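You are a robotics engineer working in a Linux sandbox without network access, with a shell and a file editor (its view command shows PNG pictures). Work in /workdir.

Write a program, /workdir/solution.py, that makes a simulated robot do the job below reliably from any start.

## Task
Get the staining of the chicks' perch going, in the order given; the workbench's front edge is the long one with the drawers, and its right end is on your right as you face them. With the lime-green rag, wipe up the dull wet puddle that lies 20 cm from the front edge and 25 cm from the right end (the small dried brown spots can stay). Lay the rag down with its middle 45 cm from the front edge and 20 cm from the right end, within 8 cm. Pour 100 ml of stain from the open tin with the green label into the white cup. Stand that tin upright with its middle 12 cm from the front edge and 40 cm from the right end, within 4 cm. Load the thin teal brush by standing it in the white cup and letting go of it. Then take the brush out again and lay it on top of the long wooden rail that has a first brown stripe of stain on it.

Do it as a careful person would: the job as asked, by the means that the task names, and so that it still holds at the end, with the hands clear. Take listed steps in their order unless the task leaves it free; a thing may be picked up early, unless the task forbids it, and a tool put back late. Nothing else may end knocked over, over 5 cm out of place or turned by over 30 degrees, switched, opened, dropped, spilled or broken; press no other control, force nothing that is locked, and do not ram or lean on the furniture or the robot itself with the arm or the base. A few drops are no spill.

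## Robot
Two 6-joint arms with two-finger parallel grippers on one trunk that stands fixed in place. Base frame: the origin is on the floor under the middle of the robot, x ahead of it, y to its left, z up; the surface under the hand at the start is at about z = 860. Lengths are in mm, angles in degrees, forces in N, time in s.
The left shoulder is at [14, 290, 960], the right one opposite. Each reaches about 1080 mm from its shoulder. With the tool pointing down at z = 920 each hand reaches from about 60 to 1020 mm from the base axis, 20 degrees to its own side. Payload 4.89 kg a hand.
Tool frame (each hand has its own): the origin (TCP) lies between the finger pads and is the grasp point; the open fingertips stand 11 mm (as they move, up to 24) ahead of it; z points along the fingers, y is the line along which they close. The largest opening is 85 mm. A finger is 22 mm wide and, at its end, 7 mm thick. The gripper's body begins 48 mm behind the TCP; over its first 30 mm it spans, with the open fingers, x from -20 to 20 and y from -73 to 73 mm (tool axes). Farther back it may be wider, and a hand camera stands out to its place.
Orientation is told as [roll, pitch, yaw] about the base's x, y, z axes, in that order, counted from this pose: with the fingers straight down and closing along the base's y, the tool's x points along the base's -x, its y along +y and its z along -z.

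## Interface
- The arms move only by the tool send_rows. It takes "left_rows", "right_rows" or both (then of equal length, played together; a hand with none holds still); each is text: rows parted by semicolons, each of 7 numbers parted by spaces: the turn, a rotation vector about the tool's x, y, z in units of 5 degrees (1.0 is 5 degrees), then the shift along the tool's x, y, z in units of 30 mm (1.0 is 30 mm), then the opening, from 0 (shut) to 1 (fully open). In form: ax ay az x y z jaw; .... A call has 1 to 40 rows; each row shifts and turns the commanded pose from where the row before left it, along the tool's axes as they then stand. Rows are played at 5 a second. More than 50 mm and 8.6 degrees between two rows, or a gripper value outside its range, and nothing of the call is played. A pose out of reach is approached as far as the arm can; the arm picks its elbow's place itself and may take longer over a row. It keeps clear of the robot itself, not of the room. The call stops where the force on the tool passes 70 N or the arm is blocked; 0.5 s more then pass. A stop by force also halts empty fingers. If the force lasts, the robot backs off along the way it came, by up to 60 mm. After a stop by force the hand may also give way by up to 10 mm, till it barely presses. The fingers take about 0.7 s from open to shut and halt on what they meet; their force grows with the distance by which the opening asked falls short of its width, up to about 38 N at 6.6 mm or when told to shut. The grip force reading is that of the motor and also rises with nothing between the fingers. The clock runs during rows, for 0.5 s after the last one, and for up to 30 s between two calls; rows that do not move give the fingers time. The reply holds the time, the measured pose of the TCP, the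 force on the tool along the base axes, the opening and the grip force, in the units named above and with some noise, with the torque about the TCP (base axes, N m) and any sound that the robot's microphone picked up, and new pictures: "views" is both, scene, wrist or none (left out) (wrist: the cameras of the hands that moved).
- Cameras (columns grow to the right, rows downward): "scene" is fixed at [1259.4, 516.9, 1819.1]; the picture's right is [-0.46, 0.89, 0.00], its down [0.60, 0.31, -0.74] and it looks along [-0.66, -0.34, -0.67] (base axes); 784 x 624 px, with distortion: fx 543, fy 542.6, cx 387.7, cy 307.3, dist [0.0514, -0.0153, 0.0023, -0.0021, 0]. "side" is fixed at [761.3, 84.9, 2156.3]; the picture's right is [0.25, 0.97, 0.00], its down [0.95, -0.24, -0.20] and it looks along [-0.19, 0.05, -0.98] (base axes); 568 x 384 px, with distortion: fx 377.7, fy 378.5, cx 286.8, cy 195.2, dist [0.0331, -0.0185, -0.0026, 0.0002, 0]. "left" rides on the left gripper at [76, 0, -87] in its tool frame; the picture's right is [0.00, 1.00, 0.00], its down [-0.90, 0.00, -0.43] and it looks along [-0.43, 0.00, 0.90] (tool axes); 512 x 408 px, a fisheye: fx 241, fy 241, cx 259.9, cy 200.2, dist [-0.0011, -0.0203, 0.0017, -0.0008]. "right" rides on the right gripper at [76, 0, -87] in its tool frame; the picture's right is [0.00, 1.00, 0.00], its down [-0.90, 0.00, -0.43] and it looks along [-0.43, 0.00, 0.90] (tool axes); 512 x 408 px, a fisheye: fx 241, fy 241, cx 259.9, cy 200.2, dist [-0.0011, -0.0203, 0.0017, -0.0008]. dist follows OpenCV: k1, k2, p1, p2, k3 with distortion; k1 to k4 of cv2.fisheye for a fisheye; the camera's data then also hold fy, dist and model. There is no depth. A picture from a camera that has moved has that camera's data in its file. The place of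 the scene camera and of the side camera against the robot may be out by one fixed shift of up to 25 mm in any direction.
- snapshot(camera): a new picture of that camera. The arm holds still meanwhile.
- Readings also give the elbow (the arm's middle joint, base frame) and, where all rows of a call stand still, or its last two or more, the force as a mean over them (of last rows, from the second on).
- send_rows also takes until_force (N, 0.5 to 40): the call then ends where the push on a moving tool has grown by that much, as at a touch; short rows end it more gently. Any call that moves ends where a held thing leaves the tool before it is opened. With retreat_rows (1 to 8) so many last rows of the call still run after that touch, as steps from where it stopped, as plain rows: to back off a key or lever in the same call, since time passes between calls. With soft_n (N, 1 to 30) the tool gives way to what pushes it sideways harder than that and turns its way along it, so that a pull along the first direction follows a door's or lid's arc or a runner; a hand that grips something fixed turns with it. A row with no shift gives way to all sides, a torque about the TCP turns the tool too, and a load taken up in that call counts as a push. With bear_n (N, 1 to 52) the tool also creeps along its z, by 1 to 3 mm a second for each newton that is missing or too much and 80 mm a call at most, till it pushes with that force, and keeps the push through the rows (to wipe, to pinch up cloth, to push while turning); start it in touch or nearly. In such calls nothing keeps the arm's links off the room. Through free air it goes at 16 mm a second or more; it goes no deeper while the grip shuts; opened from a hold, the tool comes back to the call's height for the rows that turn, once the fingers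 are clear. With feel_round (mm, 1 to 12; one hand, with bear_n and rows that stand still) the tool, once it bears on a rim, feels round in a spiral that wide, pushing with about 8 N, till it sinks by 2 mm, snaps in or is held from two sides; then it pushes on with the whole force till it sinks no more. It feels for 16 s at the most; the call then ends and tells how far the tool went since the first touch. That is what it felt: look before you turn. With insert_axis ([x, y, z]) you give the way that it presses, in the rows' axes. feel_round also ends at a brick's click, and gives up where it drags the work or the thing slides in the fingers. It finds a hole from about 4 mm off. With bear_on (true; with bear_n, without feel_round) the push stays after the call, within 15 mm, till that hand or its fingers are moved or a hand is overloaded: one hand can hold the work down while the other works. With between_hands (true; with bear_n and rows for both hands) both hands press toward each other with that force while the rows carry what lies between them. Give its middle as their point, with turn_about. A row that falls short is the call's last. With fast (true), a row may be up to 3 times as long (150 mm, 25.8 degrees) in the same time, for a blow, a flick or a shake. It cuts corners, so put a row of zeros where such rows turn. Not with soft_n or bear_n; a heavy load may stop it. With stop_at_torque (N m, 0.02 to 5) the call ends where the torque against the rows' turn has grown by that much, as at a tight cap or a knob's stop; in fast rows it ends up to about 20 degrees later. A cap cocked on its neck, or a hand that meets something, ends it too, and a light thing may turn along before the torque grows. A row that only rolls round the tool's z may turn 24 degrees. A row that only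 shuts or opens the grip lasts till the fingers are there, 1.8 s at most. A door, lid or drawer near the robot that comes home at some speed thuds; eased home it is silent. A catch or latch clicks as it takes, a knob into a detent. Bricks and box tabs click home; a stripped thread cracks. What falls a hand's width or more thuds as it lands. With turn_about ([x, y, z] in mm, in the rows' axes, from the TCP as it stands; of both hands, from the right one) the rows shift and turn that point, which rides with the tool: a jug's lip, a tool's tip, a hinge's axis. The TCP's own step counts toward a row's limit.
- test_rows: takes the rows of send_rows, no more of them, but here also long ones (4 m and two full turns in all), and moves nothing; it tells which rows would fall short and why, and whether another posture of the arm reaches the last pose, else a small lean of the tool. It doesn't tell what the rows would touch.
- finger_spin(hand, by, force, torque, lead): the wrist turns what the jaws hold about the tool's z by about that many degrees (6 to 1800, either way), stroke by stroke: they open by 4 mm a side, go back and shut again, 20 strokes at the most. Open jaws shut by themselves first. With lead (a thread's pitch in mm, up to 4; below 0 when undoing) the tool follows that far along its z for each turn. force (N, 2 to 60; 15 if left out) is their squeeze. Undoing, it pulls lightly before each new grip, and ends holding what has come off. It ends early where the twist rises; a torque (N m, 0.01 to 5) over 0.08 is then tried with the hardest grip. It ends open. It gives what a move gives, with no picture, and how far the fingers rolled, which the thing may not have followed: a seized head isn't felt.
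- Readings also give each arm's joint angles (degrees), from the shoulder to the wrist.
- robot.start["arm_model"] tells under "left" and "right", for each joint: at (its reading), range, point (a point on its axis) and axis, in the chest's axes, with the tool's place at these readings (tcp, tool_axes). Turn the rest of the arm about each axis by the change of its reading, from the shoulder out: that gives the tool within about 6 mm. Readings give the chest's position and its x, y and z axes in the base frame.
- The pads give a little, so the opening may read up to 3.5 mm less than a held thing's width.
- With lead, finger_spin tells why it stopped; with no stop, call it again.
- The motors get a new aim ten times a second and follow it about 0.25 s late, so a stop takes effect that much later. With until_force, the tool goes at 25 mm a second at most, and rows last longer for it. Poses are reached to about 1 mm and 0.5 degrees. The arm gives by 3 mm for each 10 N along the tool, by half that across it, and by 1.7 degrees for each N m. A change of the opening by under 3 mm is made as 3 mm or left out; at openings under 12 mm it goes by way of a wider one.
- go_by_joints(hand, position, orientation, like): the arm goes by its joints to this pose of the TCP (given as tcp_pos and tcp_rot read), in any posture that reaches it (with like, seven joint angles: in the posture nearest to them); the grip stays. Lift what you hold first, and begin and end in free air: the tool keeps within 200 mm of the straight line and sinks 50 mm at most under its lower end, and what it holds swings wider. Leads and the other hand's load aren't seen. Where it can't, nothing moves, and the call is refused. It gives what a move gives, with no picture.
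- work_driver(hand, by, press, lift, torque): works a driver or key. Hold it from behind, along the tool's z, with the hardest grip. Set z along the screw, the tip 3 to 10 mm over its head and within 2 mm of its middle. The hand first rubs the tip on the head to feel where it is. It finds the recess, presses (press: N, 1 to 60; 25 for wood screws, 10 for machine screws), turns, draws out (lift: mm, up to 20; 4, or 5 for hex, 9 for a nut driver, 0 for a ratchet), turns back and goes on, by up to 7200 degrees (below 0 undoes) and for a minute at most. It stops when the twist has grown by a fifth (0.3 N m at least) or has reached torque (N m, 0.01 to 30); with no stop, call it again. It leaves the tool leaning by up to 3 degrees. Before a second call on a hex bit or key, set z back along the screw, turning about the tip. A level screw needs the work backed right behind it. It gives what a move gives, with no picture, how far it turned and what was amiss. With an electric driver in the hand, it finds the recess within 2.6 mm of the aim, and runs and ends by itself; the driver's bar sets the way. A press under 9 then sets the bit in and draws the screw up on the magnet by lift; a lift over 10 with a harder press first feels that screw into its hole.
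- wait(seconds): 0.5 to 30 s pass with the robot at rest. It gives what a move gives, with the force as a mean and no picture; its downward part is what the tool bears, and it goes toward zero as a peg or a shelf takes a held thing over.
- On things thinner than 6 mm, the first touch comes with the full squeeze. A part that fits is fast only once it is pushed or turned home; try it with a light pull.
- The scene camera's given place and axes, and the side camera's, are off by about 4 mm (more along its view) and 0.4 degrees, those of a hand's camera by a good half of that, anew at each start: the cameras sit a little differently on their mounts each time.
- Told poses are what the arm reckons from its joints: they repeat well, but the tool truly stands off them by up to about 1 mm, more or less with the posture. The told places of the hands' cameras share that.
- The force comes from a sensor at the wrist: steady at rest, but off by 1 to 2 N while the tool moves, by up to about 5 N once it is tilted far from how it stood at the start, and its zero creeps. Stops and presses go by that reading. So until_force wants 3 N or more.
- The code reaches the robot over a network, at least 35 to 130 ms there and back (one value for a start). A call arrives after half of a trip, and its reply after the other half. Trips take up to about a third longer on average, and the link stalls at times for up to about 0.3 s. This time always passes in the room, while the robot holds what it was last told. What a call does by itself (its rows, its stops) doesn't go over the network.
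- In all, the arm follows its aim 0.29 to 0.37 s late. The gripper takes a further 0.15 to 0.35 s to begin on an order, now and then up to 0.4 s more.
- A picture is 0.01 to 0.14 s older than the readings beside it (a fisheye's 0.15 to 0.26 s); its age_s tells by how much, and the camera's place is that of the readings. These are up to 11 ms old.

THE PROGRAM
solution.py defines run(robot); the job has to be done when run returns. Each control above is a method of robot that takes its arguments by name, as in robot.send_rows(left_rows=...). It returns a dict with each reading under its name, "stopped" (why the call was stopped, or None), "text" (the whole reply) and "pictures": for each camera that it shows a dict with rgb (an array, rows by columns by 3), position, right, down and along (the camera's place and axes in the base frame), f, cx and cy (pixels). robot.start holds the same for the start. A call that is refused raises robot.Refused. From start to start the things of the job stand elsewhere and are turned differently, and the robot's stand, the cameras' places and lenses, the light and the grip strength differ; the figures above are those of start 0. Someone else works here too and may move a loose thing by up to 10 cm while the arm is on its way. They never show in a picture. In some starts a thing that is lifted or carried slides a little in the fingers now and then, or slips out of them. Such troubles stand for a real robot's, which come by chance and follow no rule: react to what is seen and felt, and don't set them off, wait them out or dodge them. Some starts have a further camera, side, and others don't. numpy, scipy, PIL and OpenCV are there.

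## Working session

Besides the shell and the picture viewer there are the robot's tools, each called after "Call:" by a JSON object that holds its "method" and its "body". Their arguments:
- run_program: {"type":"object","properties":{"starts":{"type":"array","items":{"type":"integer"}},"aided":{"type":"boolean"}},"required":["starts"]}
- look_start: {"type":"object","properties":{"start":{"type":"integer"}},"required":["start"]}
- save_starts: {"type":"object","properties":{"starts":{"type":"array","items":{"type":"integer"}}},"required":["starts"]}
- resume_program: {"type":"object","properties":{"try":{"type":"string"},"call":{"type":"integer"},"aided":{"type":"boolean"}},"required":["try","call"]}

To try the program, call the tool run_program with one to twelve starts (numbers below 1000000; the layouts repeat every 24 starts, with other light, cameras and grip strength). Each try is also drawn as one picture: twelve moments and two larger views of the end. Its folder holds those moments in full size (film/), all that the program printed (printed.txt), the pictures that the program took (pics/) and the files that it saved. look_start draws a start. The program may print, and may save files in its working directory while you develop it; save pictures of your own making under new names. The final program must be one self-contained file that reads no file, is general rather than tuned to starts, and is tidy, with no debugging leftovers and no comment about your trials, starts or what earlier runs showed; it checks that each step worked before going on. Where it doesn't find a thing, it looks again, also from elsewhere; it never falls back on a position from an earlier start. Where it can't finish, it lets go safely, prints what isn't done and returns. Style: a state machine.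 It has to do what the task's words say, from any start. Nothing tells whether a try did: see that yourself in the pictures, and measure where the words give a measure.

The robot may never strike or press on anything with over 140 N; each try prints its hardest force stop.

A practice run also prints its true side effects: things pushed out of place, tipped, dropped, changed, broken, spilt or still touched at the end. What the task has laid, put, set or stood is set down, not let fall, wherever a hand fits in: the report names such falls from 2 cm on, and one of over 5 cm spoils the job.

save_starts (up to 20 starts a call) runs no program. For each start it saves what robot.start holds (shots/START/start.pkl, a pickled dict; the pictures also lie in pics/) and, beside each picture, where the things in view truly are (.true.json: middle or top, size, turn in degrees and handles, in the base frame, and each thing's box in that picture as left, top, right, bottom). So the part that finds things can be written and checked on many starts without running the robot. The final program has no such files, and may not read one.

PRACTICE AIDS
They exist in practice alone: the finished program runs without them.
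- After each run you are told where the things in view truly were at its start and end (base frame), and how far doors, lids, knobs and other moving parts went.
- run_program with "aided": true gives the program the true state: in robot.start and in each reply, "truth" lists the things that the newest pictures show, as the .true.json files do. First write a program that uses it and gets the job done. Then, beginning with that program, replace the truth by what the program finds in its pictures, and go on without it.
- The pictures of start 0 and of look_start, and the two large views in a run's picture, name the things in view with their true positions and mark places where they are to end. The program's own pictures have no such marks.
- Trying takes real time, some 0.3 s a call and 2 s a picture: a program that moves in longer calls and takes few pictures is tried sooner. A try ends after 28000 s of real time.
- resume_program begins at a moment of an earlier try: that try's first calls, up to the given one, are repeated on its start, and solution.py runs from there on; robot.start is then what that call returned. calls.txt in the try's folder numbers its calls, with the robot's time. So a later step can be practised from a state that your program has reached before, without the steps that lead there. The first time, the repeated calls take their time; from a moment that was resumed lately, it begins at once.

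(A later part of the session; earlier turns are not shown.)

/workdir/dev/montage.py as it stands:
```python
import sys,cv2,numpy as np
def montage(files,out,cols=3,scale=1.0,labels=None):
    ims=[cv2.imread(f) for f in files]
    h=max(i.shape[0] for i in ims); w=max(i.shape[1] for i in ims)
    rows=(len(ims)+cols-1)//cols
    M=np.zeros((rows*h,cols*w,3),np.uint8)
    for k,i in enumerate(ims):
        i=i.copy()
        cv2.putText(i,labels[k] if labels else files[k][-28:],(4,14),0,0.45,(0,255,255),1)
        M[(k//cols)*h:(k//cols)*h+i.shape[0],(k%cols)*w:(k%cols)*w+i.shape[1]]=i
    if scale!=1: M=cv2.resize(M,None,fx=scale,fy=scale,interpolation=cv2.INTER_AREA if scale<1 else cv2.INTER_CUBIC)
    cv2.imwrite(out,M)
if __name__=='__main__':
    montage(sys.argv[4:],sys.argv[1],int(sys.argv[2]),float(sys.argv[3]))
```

View /workdir/v/m1.png

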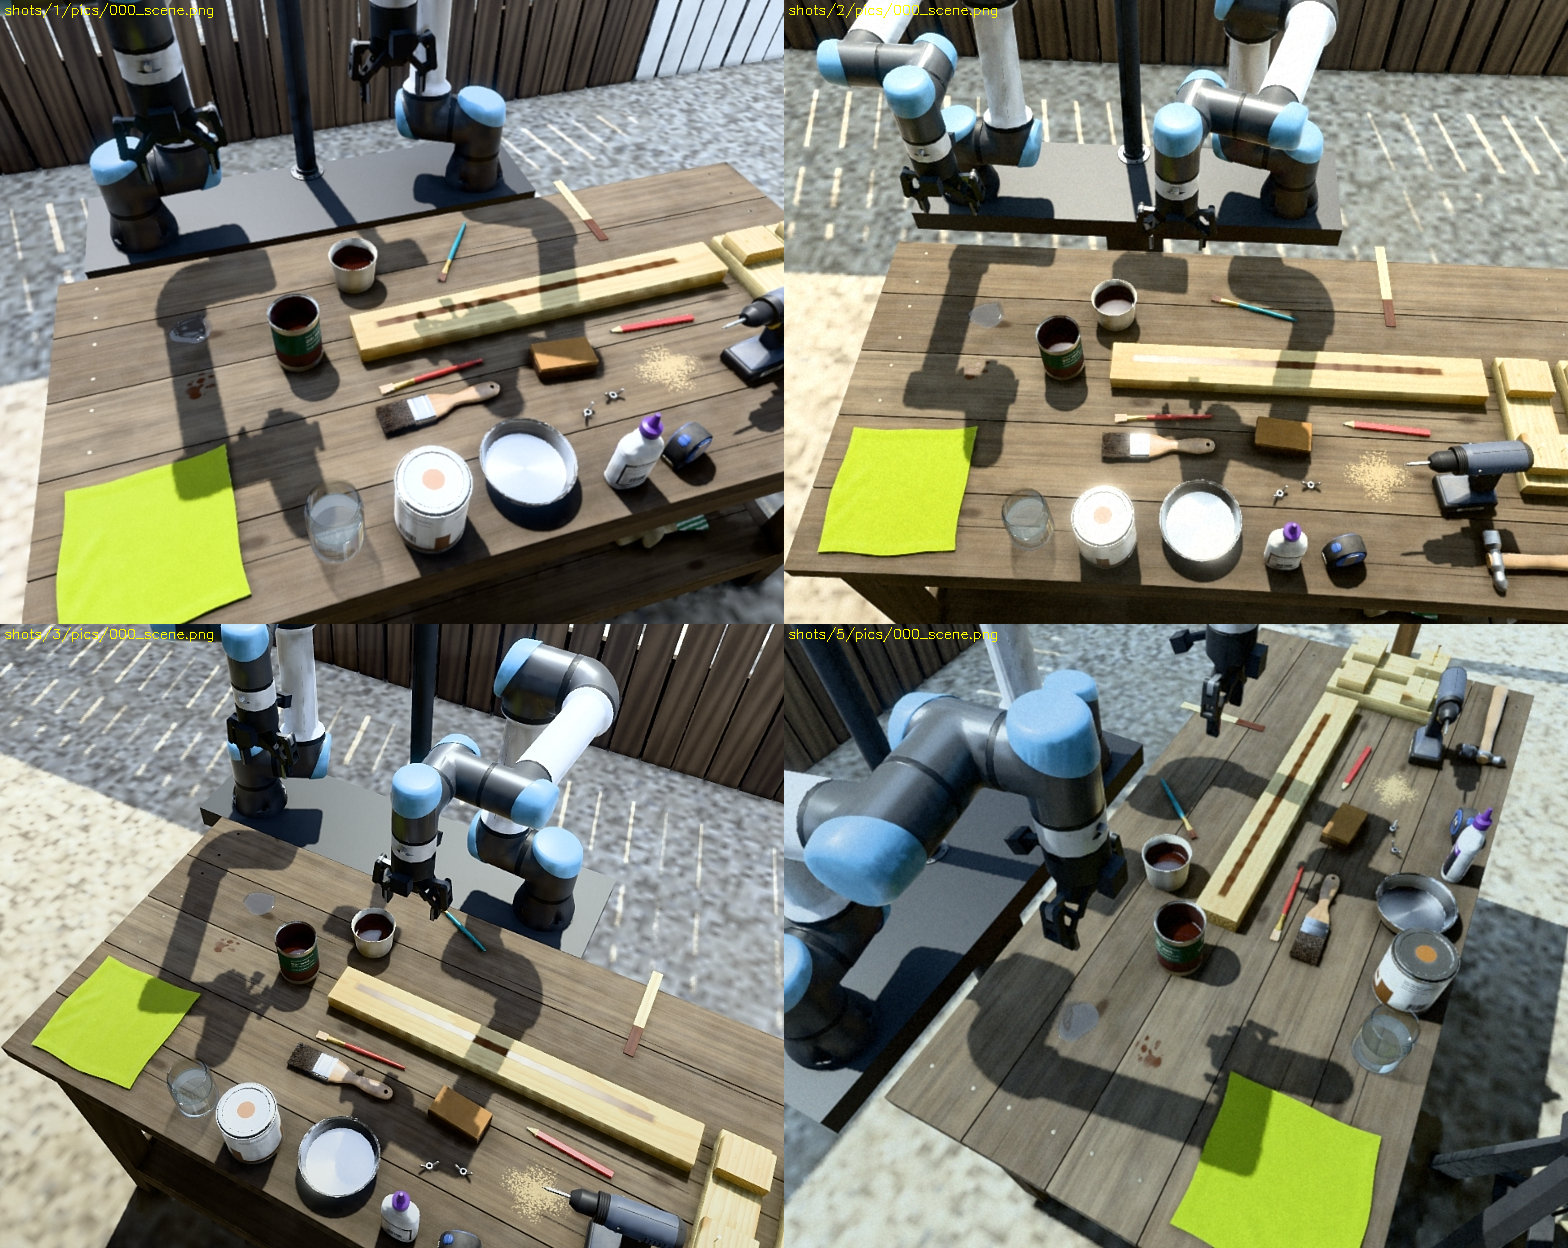

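View /workdir/v/m2.png

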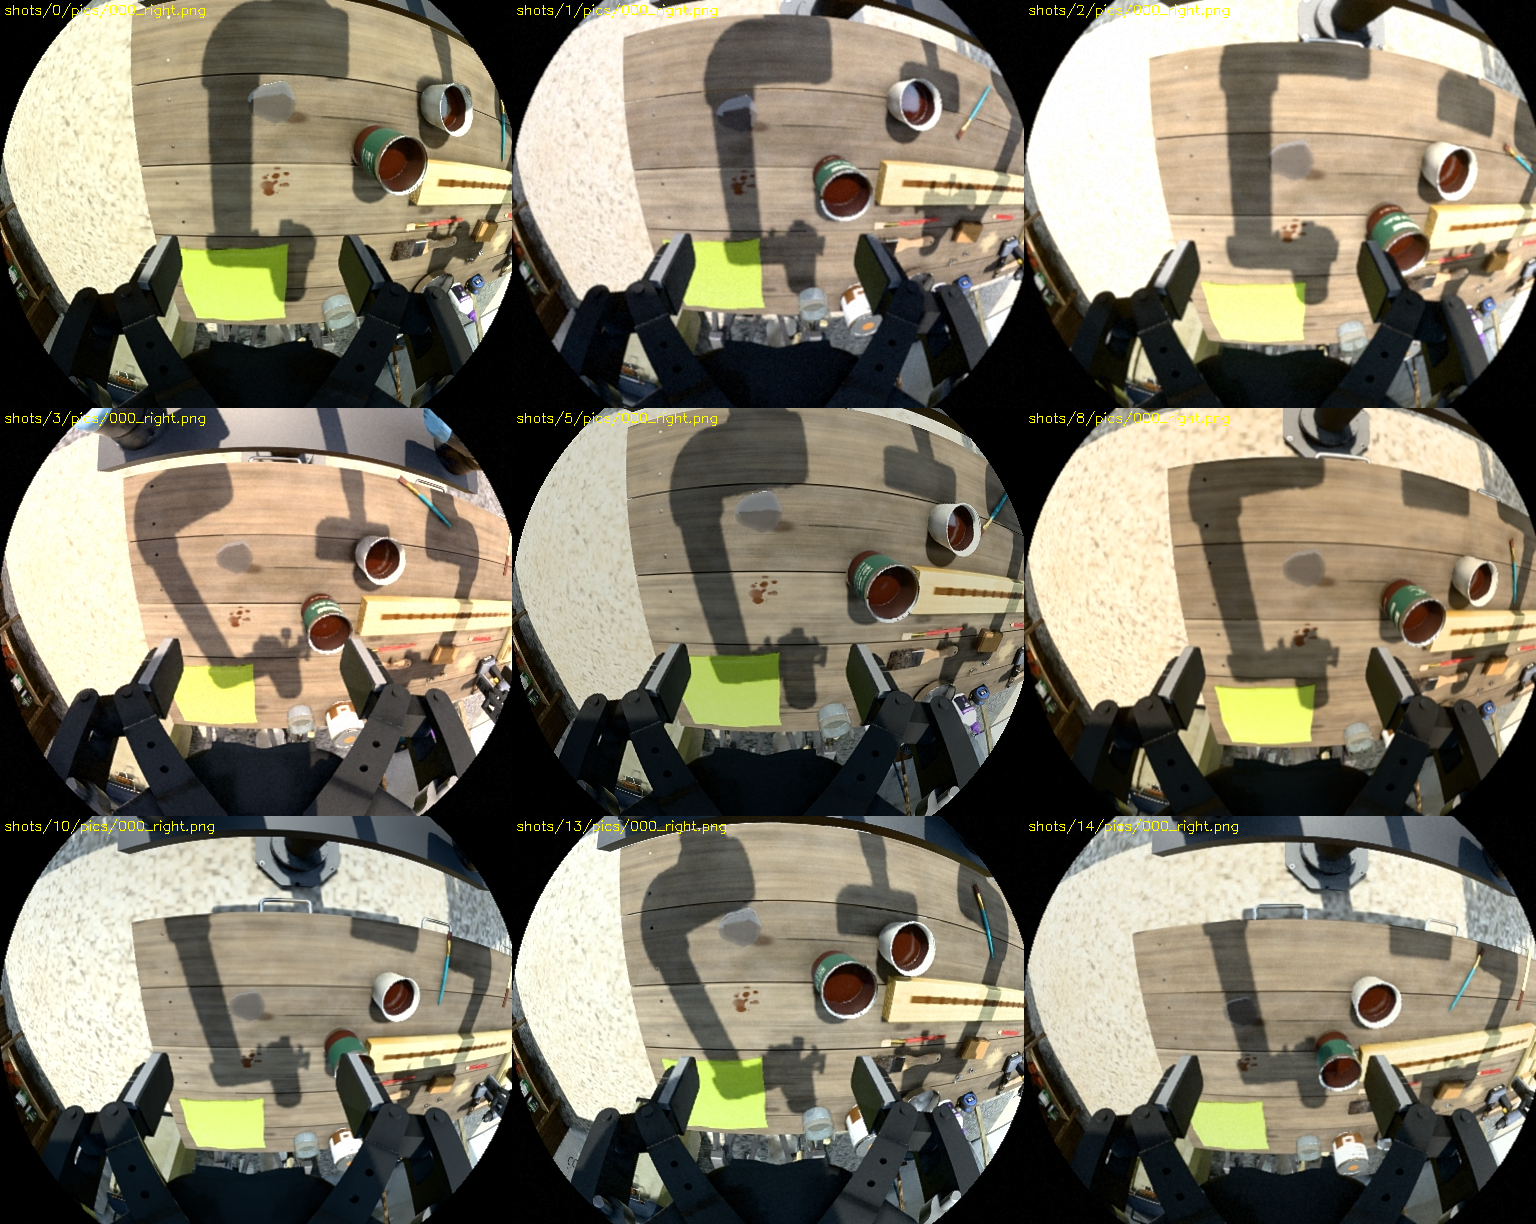

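View /workdir/v/m3.png

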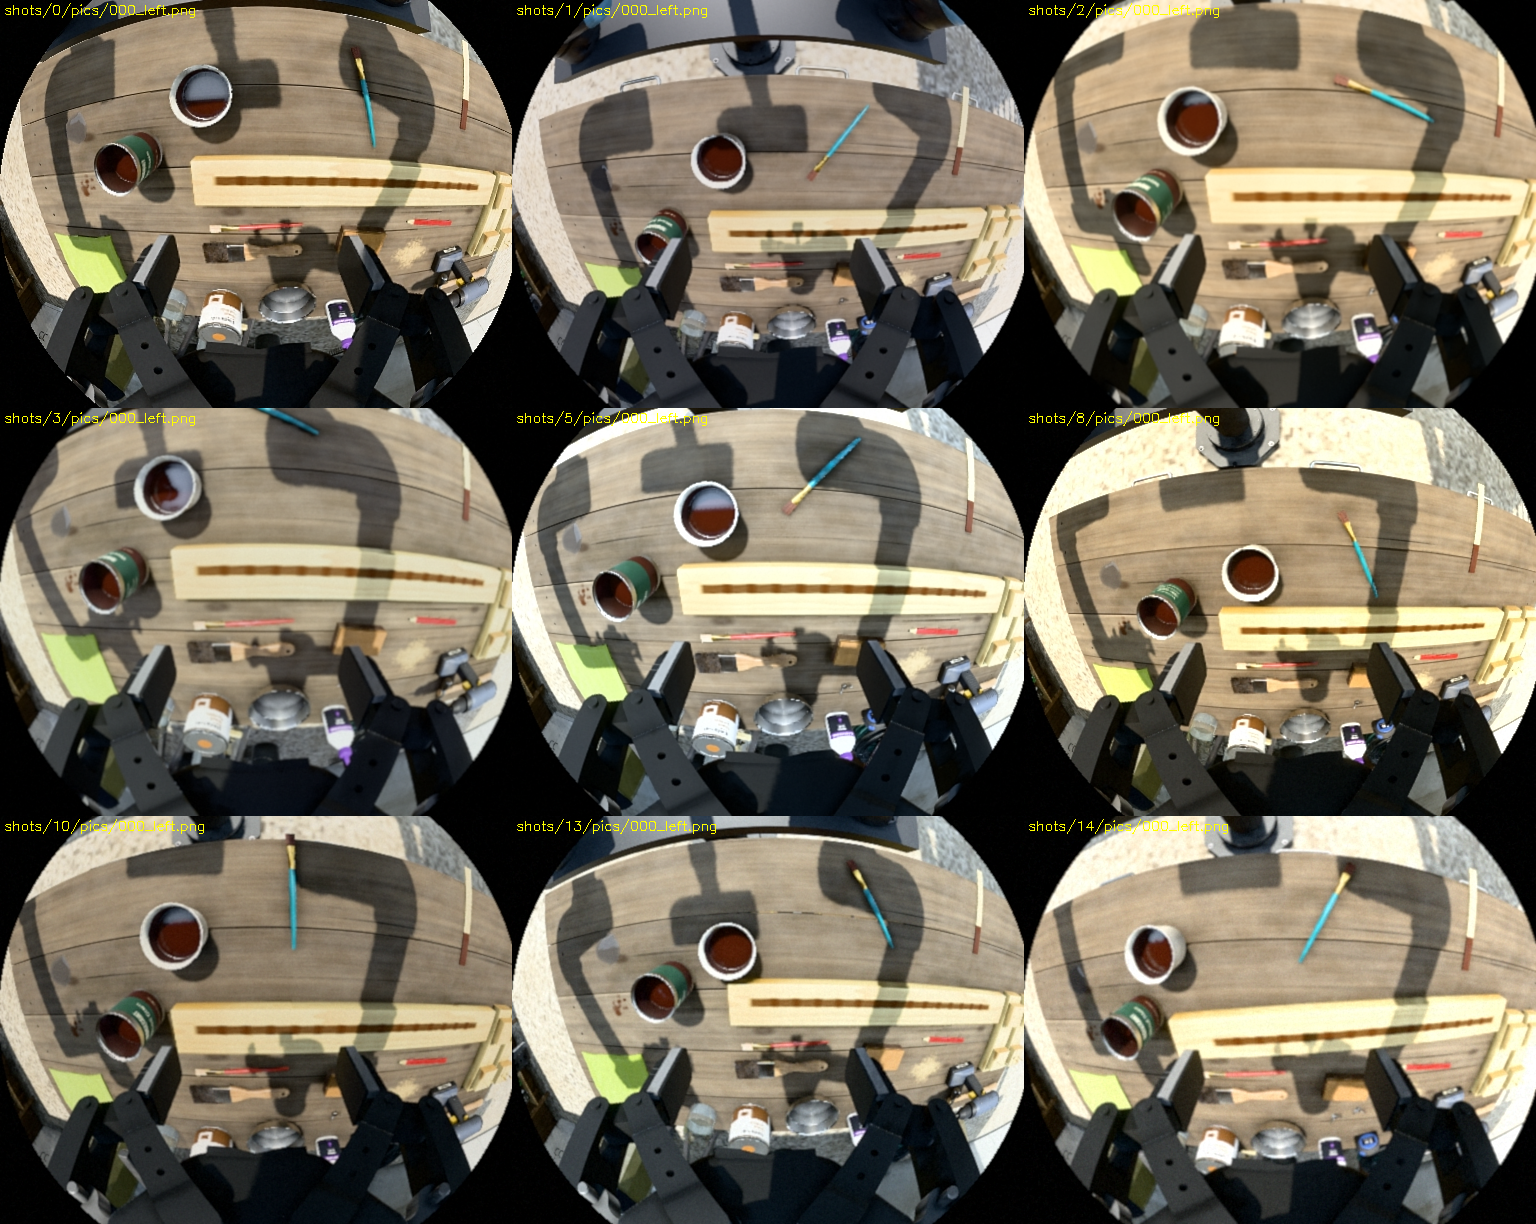

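```bash
cd /workdir; cat > dev/lib.py <<'E'
import numpy as np, cv2, pickle, time
from scipy.spatial.transform import Rotation as Rot
DOWN=np.diag([-1.0,1.0,-1.0])
def rz(a): return Rot.from_euler('z',a,degrees=True).as_matrix()
def rx(a): return Rot.from_euler('x',a,degrees=True).as_matrix()
def ry(a): return Rot.from_euler('y',a,degrees=True).as_matrix()
def rv(axis,a):
    axis=np.asarray(axis,float); return Rot.from_rotvec(axis/np.linalg.norm(axis)*np.radians(a)).as_matrix()
def R_of(rpy): return Rot.from_euler('xyz',rpy,degrees=True).as_matrix()@DOWN
def rpy_of(R): return Rot.from_matrix(R@DOWN).as_euler('xyz',degrees=True)
class Cam:
    def __init__(s,p):
        s.p=p; s.rgb=p.get('rgb'); s.pos=np.array(p['position'],float)
        A=np.array([p['right'],p['down'],p['along']],float); u,_,vt=np.linalg.svd(A); s.A=u@vt
        s.f=p['f']; s.fy=p.get('fy',p['f']); s.cx=p['cx']; s.cy=p['cy']; s.d=np.array(p.get('dist',[0]*5),float); s.fish=p.get('model')=='fisheye'
    def project(s,P):
        P=np.asarray(P,float); c=(P-s.pos)@s.A.T; x,y,z=c[...,0],c[...,1],c[...,2]
        if s.fish:
            r=np.hypot(x,y)+1e-9; t=np.arctan2(r,z); t2=t*t; k=s.d
            td=t*(1+t2*(k[0]+t2*(k[1]+t2*(k[2]+t2*k[3])))); u=x/r*td; v=y/r*td
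        else:
            x=x/z;y=y/z;r2=x*x+y*y;k=s.d;g=1+r2*(k[0]+r2*(k[1]+r2*k[4]))
            u=x*g+2*k[2]*x*y+k[3]*(r2+2*x*x); v=y*g+k[2]*(r2+2*y*y)+2*k[3]*x*y
        return np.stack([u*s.f+s.cx,v*s.fy+s.cy],-1)
    def ray(s,uv):
        uv=np.asarray(uv,float); u=(uv[...,0]-s.cx)/s.f; v=(uv[...,1]-s.cy)/s.fy; k=s.d
        if s.fish:
            td=np.hypot(u,v)+1e-9; t=td.copy()
            for _ in range(12):
                t2=t*t; t=td/(1+t2*(k[0]+t2*(k[1]+t2*(k[2]+t2*k[3]))))
            c=np.stack([u/td*np.sin(t),v/td*np.sin(t),np.cos(t)],-1)
        else:
            x,y=u.copy(),v.copy()
            for _ in range(12):
                r2=x*x+y*y;g=1+r2*(k[0]+r2*(k[1]+r2*k[4]))
                x,y=(u-2*k[2]*x*y-k[3]*(r2+2*x*x))/g,(v-k[2]*(r2+2*y*y)-2*k[3]*x*y)/g
            c=np.stack([x,y,np.ones_like(x)],-1); c/=np.linalg.norm(c,axis=-1,keepdims=True)
        return c@s.A
    def on_z(s,uv,z):
        d=s.ray(uv); return s.pos+d*((z-s.pos[2])/d[...,2])[...,None]
    def ortho(s,x0,x1,y0,y1,z,res=1.0):
        X,Y=np.meshgrid(np.arange(x0,x1,res),np.arange(y0,y1,res),indexing='ij')
        uv=s.project(np.stack([X,Y,np.full_like(X,z)],-1)).astype(np.float32)
        return cv2.remap(s.rgb,uv[...,0],uv[...,1],cv2.INTER_CUBIC)
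class Kin:
    def __init__(s,m,chest=(0,0,960)):
        s.at=np.array(m['at']); s.pt=np.array(m['point'])+chest; s.ax=np.array(m['axis']); s.tcp=np.array(m['tcp'])+chest
        s.R=np.array(m['tool_axes']).T; s.rng=np.array(m['range'])
    def fk(s,q):
        R=np.eye(3);t=np.zeros(3);pts=[];axs=[]
        for i in range(7):
            pts.append(R@s.pt[i]+t);axs.append(R@s.ax[i])
            if i==2: continue
            Q=rv(s.ax[i],q[i]-s.at[i]); t=t+R@(s.pt[i]-Q@s.pt[i]); R=R@Q
        return R@s.tcp+t,R@s.R,np.array(pts),np.array(axs)
    def ik(s,p,R,q,n=60):
        q=np.array(q,float)
        for _ in range(n):
            P,Q,pts,axs=s.fk(q); e=np.r_[(p-P)/300,Rot.from_matrix(R@Q.T).as_rotvec()]
            if np.linalg.norm(e)<1e-4: break
            J=np.r_[np.cross(axs,P-pts).T/300,axs.T]
            dq=J.T@np.linalg.solve(J@J.T+1e-4*np.eye(6),e); dq*=min(1,0.3/np.abs(dq).max())
            q=np.clip(q+np.degrees(dq),s.rng[:,0],s.rng[:,1])
        return q,np.linalg.norm(e)
class Bot:
    def __init__(s,robot):
        s.r=robot; s.last=robot.start; s.jaw={h:min(1,robot.start[h+'_finger_gap']/85) for h in('left','right')}; s.log=[]
        s.rd=dict(robot.start)
    def take(s,r):
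        s.last=r; s.rd.update(r); return r
    def pose(s,h): return np.array(s.rd[h+'_tcp_pos'],float),R_of(s.rd[h+'_tcp_rot'])
    def rows(s,h,way,step=45,turn=8,jaw=None,start=None):
        p,R=start or s.pose(h); out=[]; j=s.jaw[h] if jaw is None else jaw
        for P,Q in way:
            P=np.asarray(P,float); Q=R if Q is None else Q
            w=Rot.from_matrix(R.T@Q).as_rotvec(); n=int(max(1,np.ceil(np.linalg.norm(P-p)/step),np.ceil(np.degrees(np.linalg.norm(w))/turn)))
            d=(P-p)/n
            for k in range(n):
                out.append(np.r_[np.degrees(w/n)/5,R.T@d/30,j]); R=R@Rot.from_rotvec(w/n).as_matrix()
            p=P
        return out
    def send(s,h,rows,**kw):
        r=None
        for i in range(0,len(rows),40):
            k=dict(kw)
            if i+40<len(rows): k.pop('views',None)
            r=s.take(s.r.send_rows(**{h+'_rows':';'.join(' '.join('%.4f'%v for v in x) for x in rows[i:i+40])},**k))
            s.jaw[h]=rows[min(i+39,len(rows)-1)][6]
            if r['stopped']: print('STOP',r['stopped']); break
        return r
    def move(s,h,P,R=None,step=45,turn=8,jaw=None,**kw): return s.send(h,s.rows(h,[(P,R)],step,turn,jaw),**kw)
    def path(s,h,way,step=45,turn=8,jaw=None,**kw): return s.send(h,s.rows(h,way,step,turn,jaw),**kw)
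    def grip(s,h,j,n=5,**kw): return s.send(h,[np.r_[np.zeros(6),j]]*n,**kw)
    def snap(s,c,tag=''):
        r=s.take(s.r.snapshot(camera=c)); p=r['pictures'][c]
        s.log.append(dict(tag=tag,cam=c,pic=dict(p),truth=r.get('truth'),rd={k:v for k,v in s.rd.items() if k.startswith(('left_','right_')) or k=='t'})); return Cam(p)
    def save(s,n='log.pkl'): pickle.dump(s.log,open(n,'wb'))
    def show(s,h,tag=''):
        d=s.rd; print(tag,'t',d['t'],h,d[h+'_tcp_pos'],d[h+'_tcp_rot'],'F',d[h+'_ft_force'],'T',d[h+'_wrist_torque'],'gap',d[h+'_finger_gap'],d[h+'_grip_force'],'q',d[h+'_joint angles'])
CAM_AT=np.array([76,0,-87.]); 
def cam_pose(cam_pos,R): return np.asarray(cam_pos,float)-R@CAM_AT
def thing(truth,name):
    if isinstance(truth,dict): truth=truth['things']
    for t in truth:
        if t['name']==name: return t
E
cat > dev/e1.py <<'E'
def run(robot):
    b=Bot(robot); T=robot.start['truth']; print(type(T),T)
    tin=np.array(thing(T,'open stain tin')['centre']); cup=np.array(thing(T,'stain cup')['centre']); br=np.array(thing(T,'teal brush')['centre'])
    b.move('left',[400,420,1200],DOWN); print(b.last['text']); print(b.last.keys())
    R=ry(25.5)@DOWN   # camera straight down
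    for name,o,top in(('tin',tin,976),('cup',cup,932)):
        b.move('right',cam_pose([o[0],o[1],1180],R),R); b.show('right'); b.snap('right',name+' top')
        if name=='cup':
            b.move('right',cam_pose([o[0],o[1],1110],R),R); b.show('right'); b.snap('right',name+' top close')
        b.move('right',cam_pose([o[0]-70,o[1],1130],DOWN),DOWN); b.show('right'); b.snap('right',name+' oblique')
    print(b.last['text'])
    b.move('right',[400,-300,1150],DOWN)
    Q=rx(45)@rz(90)@DOWN
    b.move('right',[tin[0],tin[1]-120,1000],rx(40)@rz(90)@DOWN); b.show('right'); b.snap('right','tin side')
    b.move('right',[400,-300,1150],DOWN)
    b.move('right',[440,-280,930],DOWN); b.show('right'); b.snap('right','puddle')
    b.move('left',[br[0]+10,br[1],950],DOWN); b.show('left'); b.snap('left','brush')
    r=b.take(robot.wait(seconds=2)); print(r['text']); print({k:v for k,v in r.items() if k not in('text','truth')})
    print(robot.test_rows(right_rows='0 0 0 -20 0 0 1'))
    b.save()
E
cat > dev/mk.sh <<'E'
#!/bin/sh
cat /workdir/dev/lib.py "$@" > /workdir/solution.py
E
chmod +x dev/mk.sh; dev/mk.sh dev/e1.py
```

```text
(no output)
```

Call:
{"method": "run_program", "body": {"starts": [0], "aided": true}}

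```text
start 0: the program ran to its end; ended at 26 s after 21 calls; force stops 0; side effects: none; picture: runs/003_start0/film.png
truly, at the start (base frame, mm): microfibre rag middle [822.0, -362.0, 863.0], its own corners [[688.0, -243.0, 863.0], [701.0, -486.0, 863.0], [947.0, -476.0, 863.0], [935.0, -232.0, 863.0]], 100% lying open; workbench top [595.0, 270.0, 860.0], turned -90.0 degrees; open stain tin middle [482.0, -95.0, 918.0], turned 155.0 degrees; stain cup middle [381.0, 47.0, 896.0], turned -104.0 degrees; teal brush middle [374.0, 336.0, 865.0], turned -164.0 degrees; long perch rail middle [540.0, 400.0, 879.0], turned -90.0 degrees; red brush middle [650.0, 130.0, 865.0], turned -86.0 degrees; wide paint brush middle [715.0, 120.0, 868.0], turned -87.0 degrees
truly, at the end (base frame, mm): microfibre rag middle [822.0, -362.0, 863.0], its own corners [[688.0, -243.0, 863.0], [701.0, -486.0, 863.0], [947.0, -476.0, 863.0], [935.0, -232.0, 863.0]], 100% lying open; workbench top [595.0, 270.0, 860.0], turned -90.0 degrees; open stain tin middle [482.0, -95.0, 918.0], turned 155.0 degrees; stain cup middle [381.0, 47.0, 896.0], turned -104.0 degrees; teal brush middle [374.0, 336.0, 865.0], turned -164.0 degrees; long perch rail middle [540.0, 400.0, 879.0], turned -90.0 degrees; right bench drawer middle [416.0, -190.0, 730.0], slid to 0.0 (shut 0.0, open 330.0); middle bench drawer middle [416.0, 270.0, 730.0], slid to 0.0 (shut 0.0, open 330.0); sanding block middle [685.0, 370.0, 875.0], turned -96.0 degrees; stirring stick middle [285.0, 620.0, 862.0], turned -90.0 degrees; red brush middle [650.0, 130.0, 865.0], turned -86.0 degrees; marking pencil middle [650.0, 581.0, 864.0], turned -94.0 degrees; wide paint brush middle [715.0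, 120.0, 868.0], turned -87.0 degrees; wing nut middle [780.0, 420.0, 870.0], turned -90.0 degrees; wing nut middle [800.0, 360.0, 870.0], turned -50.0 degrees
truly, parts that move: right bench drawer slides from 0 (shut) to 330 (open) mm: 0 at the start, 0 to 0 on the way, 0 at the end; middle bench drawer slides from 0 (shut) to 330 (open) mm: 0 at the start, 0 to 0 on the way, 0 at the end
short by 91.0 mm and 0.0 degrees; no clear posture reaches the last pose from here)', 'truth': [{'name': 'microfibre rag', 'centre': [822.0, -362.0, 863.0], 'corners': [[947.0, -476.0, 863.0], [935.0, -232.0, 863.0], [688.0, -243.0, 863.0], [701.0, -486.0, 863.0]], 'top_z': 865.0, 'own_corners': [[688.0, -243.0, 863.0], [701.0, -486.0, 863.0], [947.0, -476.0, 863.0], [935.0, -232.0, 863.0]], 'lies_open': 1.0}, {'name': 'workbench', 'top': [595.0, 270.0, 860.0], 'size': [1560.0, 730.0], 'yaw': -90.0}, {'name': 'open stain tin', 'centre': [482.0, -95.0, 918.0], 'size': [90.0, 88.0, 116.0], 'yaw': 155.0, 'tilt': 0, 'foot_top_z': [860.0, 976.0]}, {'name': 'stain cup', 'centre': [381.0, 47.0, 896.0], 'size': [98.0, 96.0, 72.0], 'yaw': -104.0, 'tilt': 0, 'foot_top_z': [860.0, 932.0]}, {'name': 'teal brush', 'centre': [374.0, 336.0, 865.0], 'size': [199.0, 14.0, 10.0], 'yaw': -164.0, 'tilt': 0, 'foot_top_z': [860.0, 870.0]}, {'name': 'long perch rail', 'centre': [540.0, 400.0, 879.0], 'size': [770.0, 89.0, 38.0], 'yaw': -90.0, 'tilt': 0, 'foot_top_z': [860.0, 898.0]}, {'name': 'right bench drawer', 'centre': [416.0, -190.0, 730.0], 'handles': [[182.0, -190.0, 751.0]], 'moves': 'slides', 'axis': [-1.0, 0.0, 0.0], 'now': 0.0, 'shut_open': [0.0, 330.0]}, {'name': 'middle bench drawer', 'centre': [416.0, 270.0, 730.0], 'handles': [[182.0, 270.0, 751.0]], 'moves': 'slides', 'axis': [-1.0, 0.0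, 0.0], 'now': 0.0, 'shut_open': [0.0, 330.0]}, {'name': 'sanding block', 'centre': [685.0, 370.0, 875.0], 'size': [110.0, 62.0, 30.0], 'yaw': -96.0, 'tilt': 0, 'foot_top_z': [860.0, 890.0]}, {'name': 'stirring stick', 'centre': [285.0, 620.0, 862.0], 'size': [22.0, 4.0, 230.0], 'yaw': -90.0, 'tilt': 90, 'foot_top_z': [860.0, 864.0]}, {'name': 'red brush', 'centre': [650.0, 130.0, 865.0], 'size': [199.0, 14.0, 10.0], 'yaw': -86.0, 'tilt': 0, 'foot_top_z': [860.0, 870.0]}, {'name': 'marking pencil', 'centre': [650.0, 581.0, 864.0], 'size': [168.0, 14.0, 8.0], 'yaw': -94.0, 'tilt': 0, 'foot_top_z': [860.0, 867.0]}, {'name': 'wide paint brush', 'centre': [715.0, 120.0, 868.0], 'size': [220.0, 51.0, 17.0], 'yaw': -87.0, 'tilt': 0, 'foot_top_z': [860.0, 877.0], 'handles': [[712.0, 184.0, 868.0]]}, {'name': 'wing nut', 'centre': [780.0, 420.0, 870.0], 'size': [38.0, 12.0, 19.0], 'yaw': -90.0, 'tilt': 0, 'foot_top_z': [860.0, 879.0]}, {'name': 'wing nut', 'centre': [800.0, 360.0, 870.0], 'size': [38.0, 12.0, 19.0], 'yaw': -50.0, 'tilt': 0, 'foot_top_z': [860.0, 879.0]}], 'pictures': {}}
```

```bash
cd /workdir; ls runs/003_start0 runs/003_start0/*/; cut -c1-900 runs/003_start0/printed.txt | grep -v "^<class"; cat runs/003_start0/calls.txt | cut -c1-150 | head -8; python3 dev/montage.py v/m1.png 3 1.2 $(ls runs/003_start0/pics/*.png | grep -v 000_)
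```

```text
runs/003_start0:
calls.txt
film
film.png
log.pkl
pics
printed.txt
solution.py

runs/003_start0/film/:
00_0s.png
01_0s.png
02_6s.png
03_6s.png
04_13s.png
05_13s.png
06_20s.png
07_20s.png
08_26s.png
09_26s.png
10_26s.png
11_26s.png

runs/003_start0/pics/:
000_left.json
000_left.png
000_right.json
000_right.png
000_scene.json
000_scene.png
000_side.json
000_side.png
003_right.json
003_right.png
006_right.json
006_right.png
008_right.json
008_right.png
010_right.json
010_right.png
012_right.json
012_right.png
016_right.json
016_right.png
020_right.json
020_right.png
022_left.json
022_left.png
t: 2.1
left_tcp_pos: [400.1, 420.2, 1200.1]
left_tcp_rot: [-0.3, -0.1, 0.0]
left_ft_force: [0.6, -0.1, -0.2]
left_wrist_torque: [0.04, 0.07, 0.01]
left_finger_gap: 85.1
left_grip_force: 0.0
left_joint angles: [-23.5, -23.4, 0.0, 99.8, 76.4, 89.7, -23.5]
left_elbow: [-91.9, 346.0, 1350.0]
right_tcp_pos: [472.7, -300.4, 1176.6]
right_tcp_rot: [0.0, 0.0, 0.0]
right_ft_force: [0.0, 0.1, -0.2]
right_wrist_torque: [-0.01, 0.0, 0.01]
right_finger_gap: 85.1
right_grip_force: 0.1
right_joint angles: [-2.1, -11.1, 0.0, 95.0, 84.0, 90.0, -2.0]
right_elbow: [-21.1, -410.0, 1377.0]
left joints allow a turn about the tool's z of: [150.0, -190.0]
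chest position: [0.1, -0.0, 959.9]
chest axes: [[1.0, 0.0001, 0.0], [-0.0001, 1.0, 0.0], [0.0, 0.0, 1.0]]
dict_keys(['stopped', 'text', 't', 'left_tcp_pos', 'left_tcp_rot', 'left_ft_force', 'left_wrist_torque', 'left_finger_gap', 'left_grip_force', 'left_joint angles', 'left_elbow', 'right_tcp_pos', 'right_tcp_rot', 'right_ft_force', 'right_wrist_torque', 'right_finger_gap', 'right_grip_force', 'right_joint angles', 'right_elbow', "left joints allow a turn about the tool's z of", 'chest position', 'chest axes', 'truth', 'pictures'])
 t 4.0 right [512.8, -95.0, 1068.9] [0.1, 25.3, 0.3] F [0.2, -0.5, 0.8] T [0.08, -0.03, -0.05] gap 85.1 0.0 q [18.3, 20.4, 0.0, 73.9, 70.1, 82.3, 16.4]
 t 5.7 right [488.5, -95.8, 1042.9] [-0.2, 0.3, -0.1] F [0.7, -0.5, 0.4] T [0.12, 0.09, 0.01] gap 85.1 0.1 q [22.7, 5.7, 0.0, 98.6, 103.9, 90.1, 22.8]
 t 7.3 right [412.2, 47.5, 1068.6] [-0.4, 25.2, -0.1] F [0.4, -0.7, 0.2] T [0.13, 0.04, -0.05] gap 85.1 0.1 q [34.0, 21.5, 0.0, 73.0, 73.1, 76.5, 31.5]
 t 8.5 right [412.1, 48.3, 999.6] [0.2, 25.7, 0.1] F [0.0, -0.1, 0.9] T [0.02, -0.07, 0.0] gap 85.1 0.1 q [33.8, 23.1, 0.0, 81.0, 82.5, 75.9, 31.0]
 t 10.1 right [387.5, 46.6, 1043.4] [0.2, 0.2, -0.1] F [0.6, -0.2, -0.1] T [0.06, 0.07, 0.0] gap 85.1 0.0 q [41.2, 9.9, 0.0, 93.9, 103.8, 89.7, 41.3]
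taken
 t 16.0 right [482.7, -215.6, 999.8] [-0.1, -39.9, 90.0] F [-0.7, 0.2, -2.3] T [0.21, -0.08, -0.04] gap 85.1 0.1 q [-11.7, -5.9, 0.0, 123.3, 108.0, 51.1, -105.1]
 t 21.2 right [439.7, -280.0, 929.7] [-0.1, 0.1, 0.0] F [0.0, 0.0, 0.8] T [0.01, 0.0, 0.0] gap 85.1 0.1 q [1.0, -6.5, 0.0, 129.0, 122.4, 90.1, 1.0]
 t 23.3 left [383.9, 336.0, 950.8] [0.1, 0.1, 0.0] F [0.0, 0.7, -0.4] T [-0.09, 0.01, 0.01] gap 85.1 0.0 q [-9.0, -20.5, 0.0, 135.4, 114.8, 90.1, -9.0]
t: 25.9
left_tcp_pos: [383.7, 336.1, 950.0]
left_tcp_rot: [0.0, 0.0, 0.0]
left_ft_force: [0.1, 0.2, 0.2]
left_mean force: [0.03, 0.33, -0.06]
left_wrist_torque: [-0.01, 0.02, 0.01]
left_finger_gap: 85.1
left_grip_force: 0.0
left_joint angles: [-9.1, -20.5, 0.0, 135.6, 115.1, 90.0, -9.1]
left_elbow: [-85.8, 389.1, 1358.1]
right_tcp_pos: [440.0, -280.1, 929.7]
right_tcp_rot: [-0.1, -0.1, 0.0]
right_ft_force: [-0.1, -0.1, 0.9]
right_mean force: [-0.16, -0.2, 0.82]
right_wrist_torque: [0.03, -0.02, 0.01]
right_finger_gap: 85.1
right_grip_force: 0.0
right_joint angles: [0.9, -6.6, 0.0, 129.1, 122.6, 90.1, 0.9]
right_elbow: [11.0, -413.9, 1382.1]
chest position: [0.1, -0.0, 959.9]
chest axes: [[1.0, 0.0, 0.0], [0.0, 1.0, 0.0], [0.0, 0.0, 1.0]]
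{'stopped': None, 't': 25.9, 'left_tcp_pos': [383.7, 336.1, 950.0], 'left_tcp_rot': [0.0, 0.0, 0.0], 'left_ft_force': [0.1, 0.2, 0.2], 'left_mean force': [0.03, 0.33, -0.06], 'left_wrist_torque': [-0.01, 0.02, 0.01], 'left_finger_gap': 85.1, 'left_grip_force': 0.0, 'left_joint angles': [-9.1, -20.5, 0.0, 135.6, 115.1, 90.0, -9.1], 'left_elbow': [-85.8, 389.1, 1358.1], 'right_tcp_pos': [440.0, -280.1, 929.7], 'right_tcp_rot': [-0.1, -0.1, 0.0], 'right_ft_force': [-0.1, -0.1, 0.9], 'right_mean force': [-0.16, -0.2, 0.82], 'right_wrist_torque': [0.03, -0.02, 0.01], 'right_finger_gap': 85.1, 'right_grip_force': 0.0, 'right_joint angles': [0.9, -6.6, 0.0, 129.1, 122.6, 90.1, 0.9], 'right_elbow': [11.0, -413.9, 1382.1], 'chest position': [0.1, -0.0, 959.9], 'chest axes': [[1.0, 0.0, 0.0], [0.0, 1.0, 0.0], [0.0, 0.0, 1.0]], 'pictures': {}}
{'stopped': None, 'text': 'right hand would fall short: row 1 (row 1: joint 3 at its end (1 is at the shoulder); short by 91.0 mm and 0.0 degrees; no clear posture reaches the last pose from here)', 'right hand would fall short': 'row 1 (row 1: joint 3 at its end (1 is at the shoulder); short by 91.0 mm and 0.0 degrees; no clear posture reaches the last pose from here)', 'truth': [{'name': 'microfibre rag', 'centre': [822.0, -362.0, 863.0], 'corners': [[947.0, -476.0, 863.0], [935.0, -232.0, 863.0], [688.0, -243.0, 863.0], [701.0, -486.0, 863.0]], 'top_z': 865.0, 'own_corners': [[688.0, -243.0, 863.0], [701.0, -486.0, 863.0], [947.0, -476.0, 863.0], [935.0, -232.0, 863.0]], 'lies_open': 1.0}, {'name': 'workbench', 'top': [595.0, 270.0, 860.0], 'size': [1560.0, 730.0], 'yaw': -90.0}, {'name': 'open stain tin', 'centre': [482.0, -95.0, 918.0], 'size': [90.0, 88.0, 116.0], 'yaw': 155.0, 'ti
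1 2.1 s send_rows
2 4.0 s send_rows
3 4.1 s snapshot
4 5.7 s send_rows
5 5.7 s snapshot
6 7.3 s send_rows
7 7.4 s snapshot
8 8.5 s send_rows
```

View /workdir/v/m1.png

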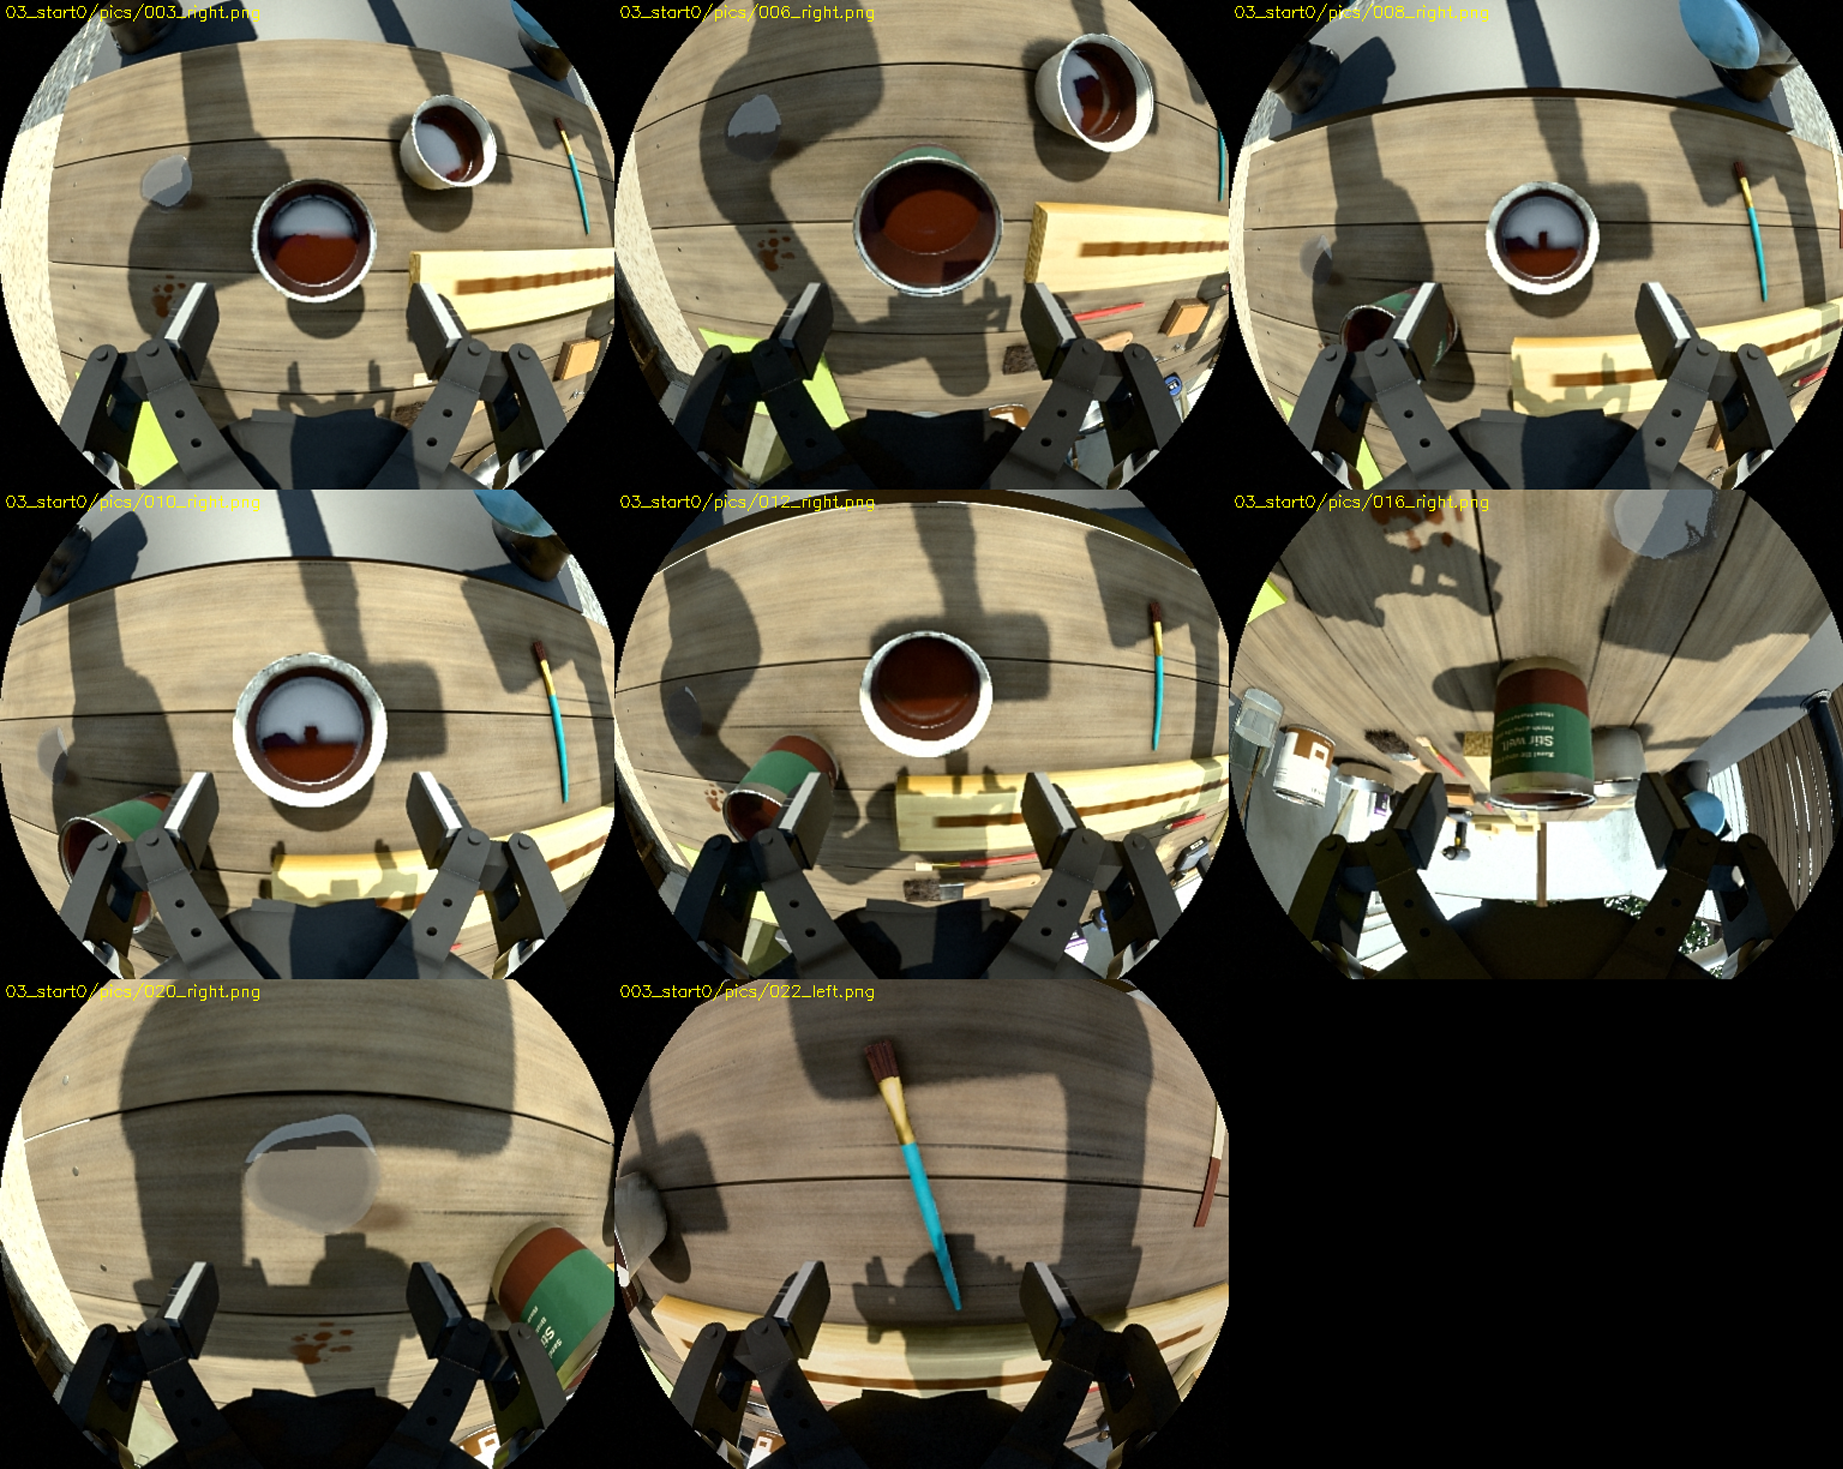

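```bash
cd /workdir; cat > dev/a1.py <<'E'
import sys; sys.path.insert(0,'dev')
from lib import *
L=pickle.load(open('runs/003_start0/log.pkl','rb'))
def circ(c,ctr,r,z):
    a=np.linspace(0,2*np.pi,60); return c.project(np.c_[ctr[0]+r*np.cos(a),ctr[1]+r*np.sin(a),np.full(60,z)])
tiles=[]
for l in L:
    if l['tag'] in('puddle','brush'): continue
    c=Cam(l['pic']); tin=l['tag'].startswith('tin'); ctr=(482,-95) if tin else (381,47)
    m=c.project([ctr[0],ctr[1],960 if tin else 920]); S=4; H=75
    x0,y0=int(m[0])-H,int(m[1])-H
    im=c.rgb[y0:y0+2*H,x0:x0+2*H]; im=(255*(im/255.)**0.6).astype(np.uint8); im=cv2.resize(im,None,fx=S,fy=S,interpolation=cv2.INTER_CUBIC)
    for r,z in (((44,976),(42,860)) if tin else ((48,932),)):
        for p in circ(c,ctr,r,z): cv2.circle(im,tuple(((p-[x0,y0]+.5)*S).astype(int)),1,(0,255,255),-1)
    tiles.append(im)
cv2.imwrite('v/m1.png',np.vstack([np.hstack(tiles[:3]),np.hstack(tiles[3:6])])[...,::-1])
E
python3 dev/a1.py
```

```text
(no output)
```

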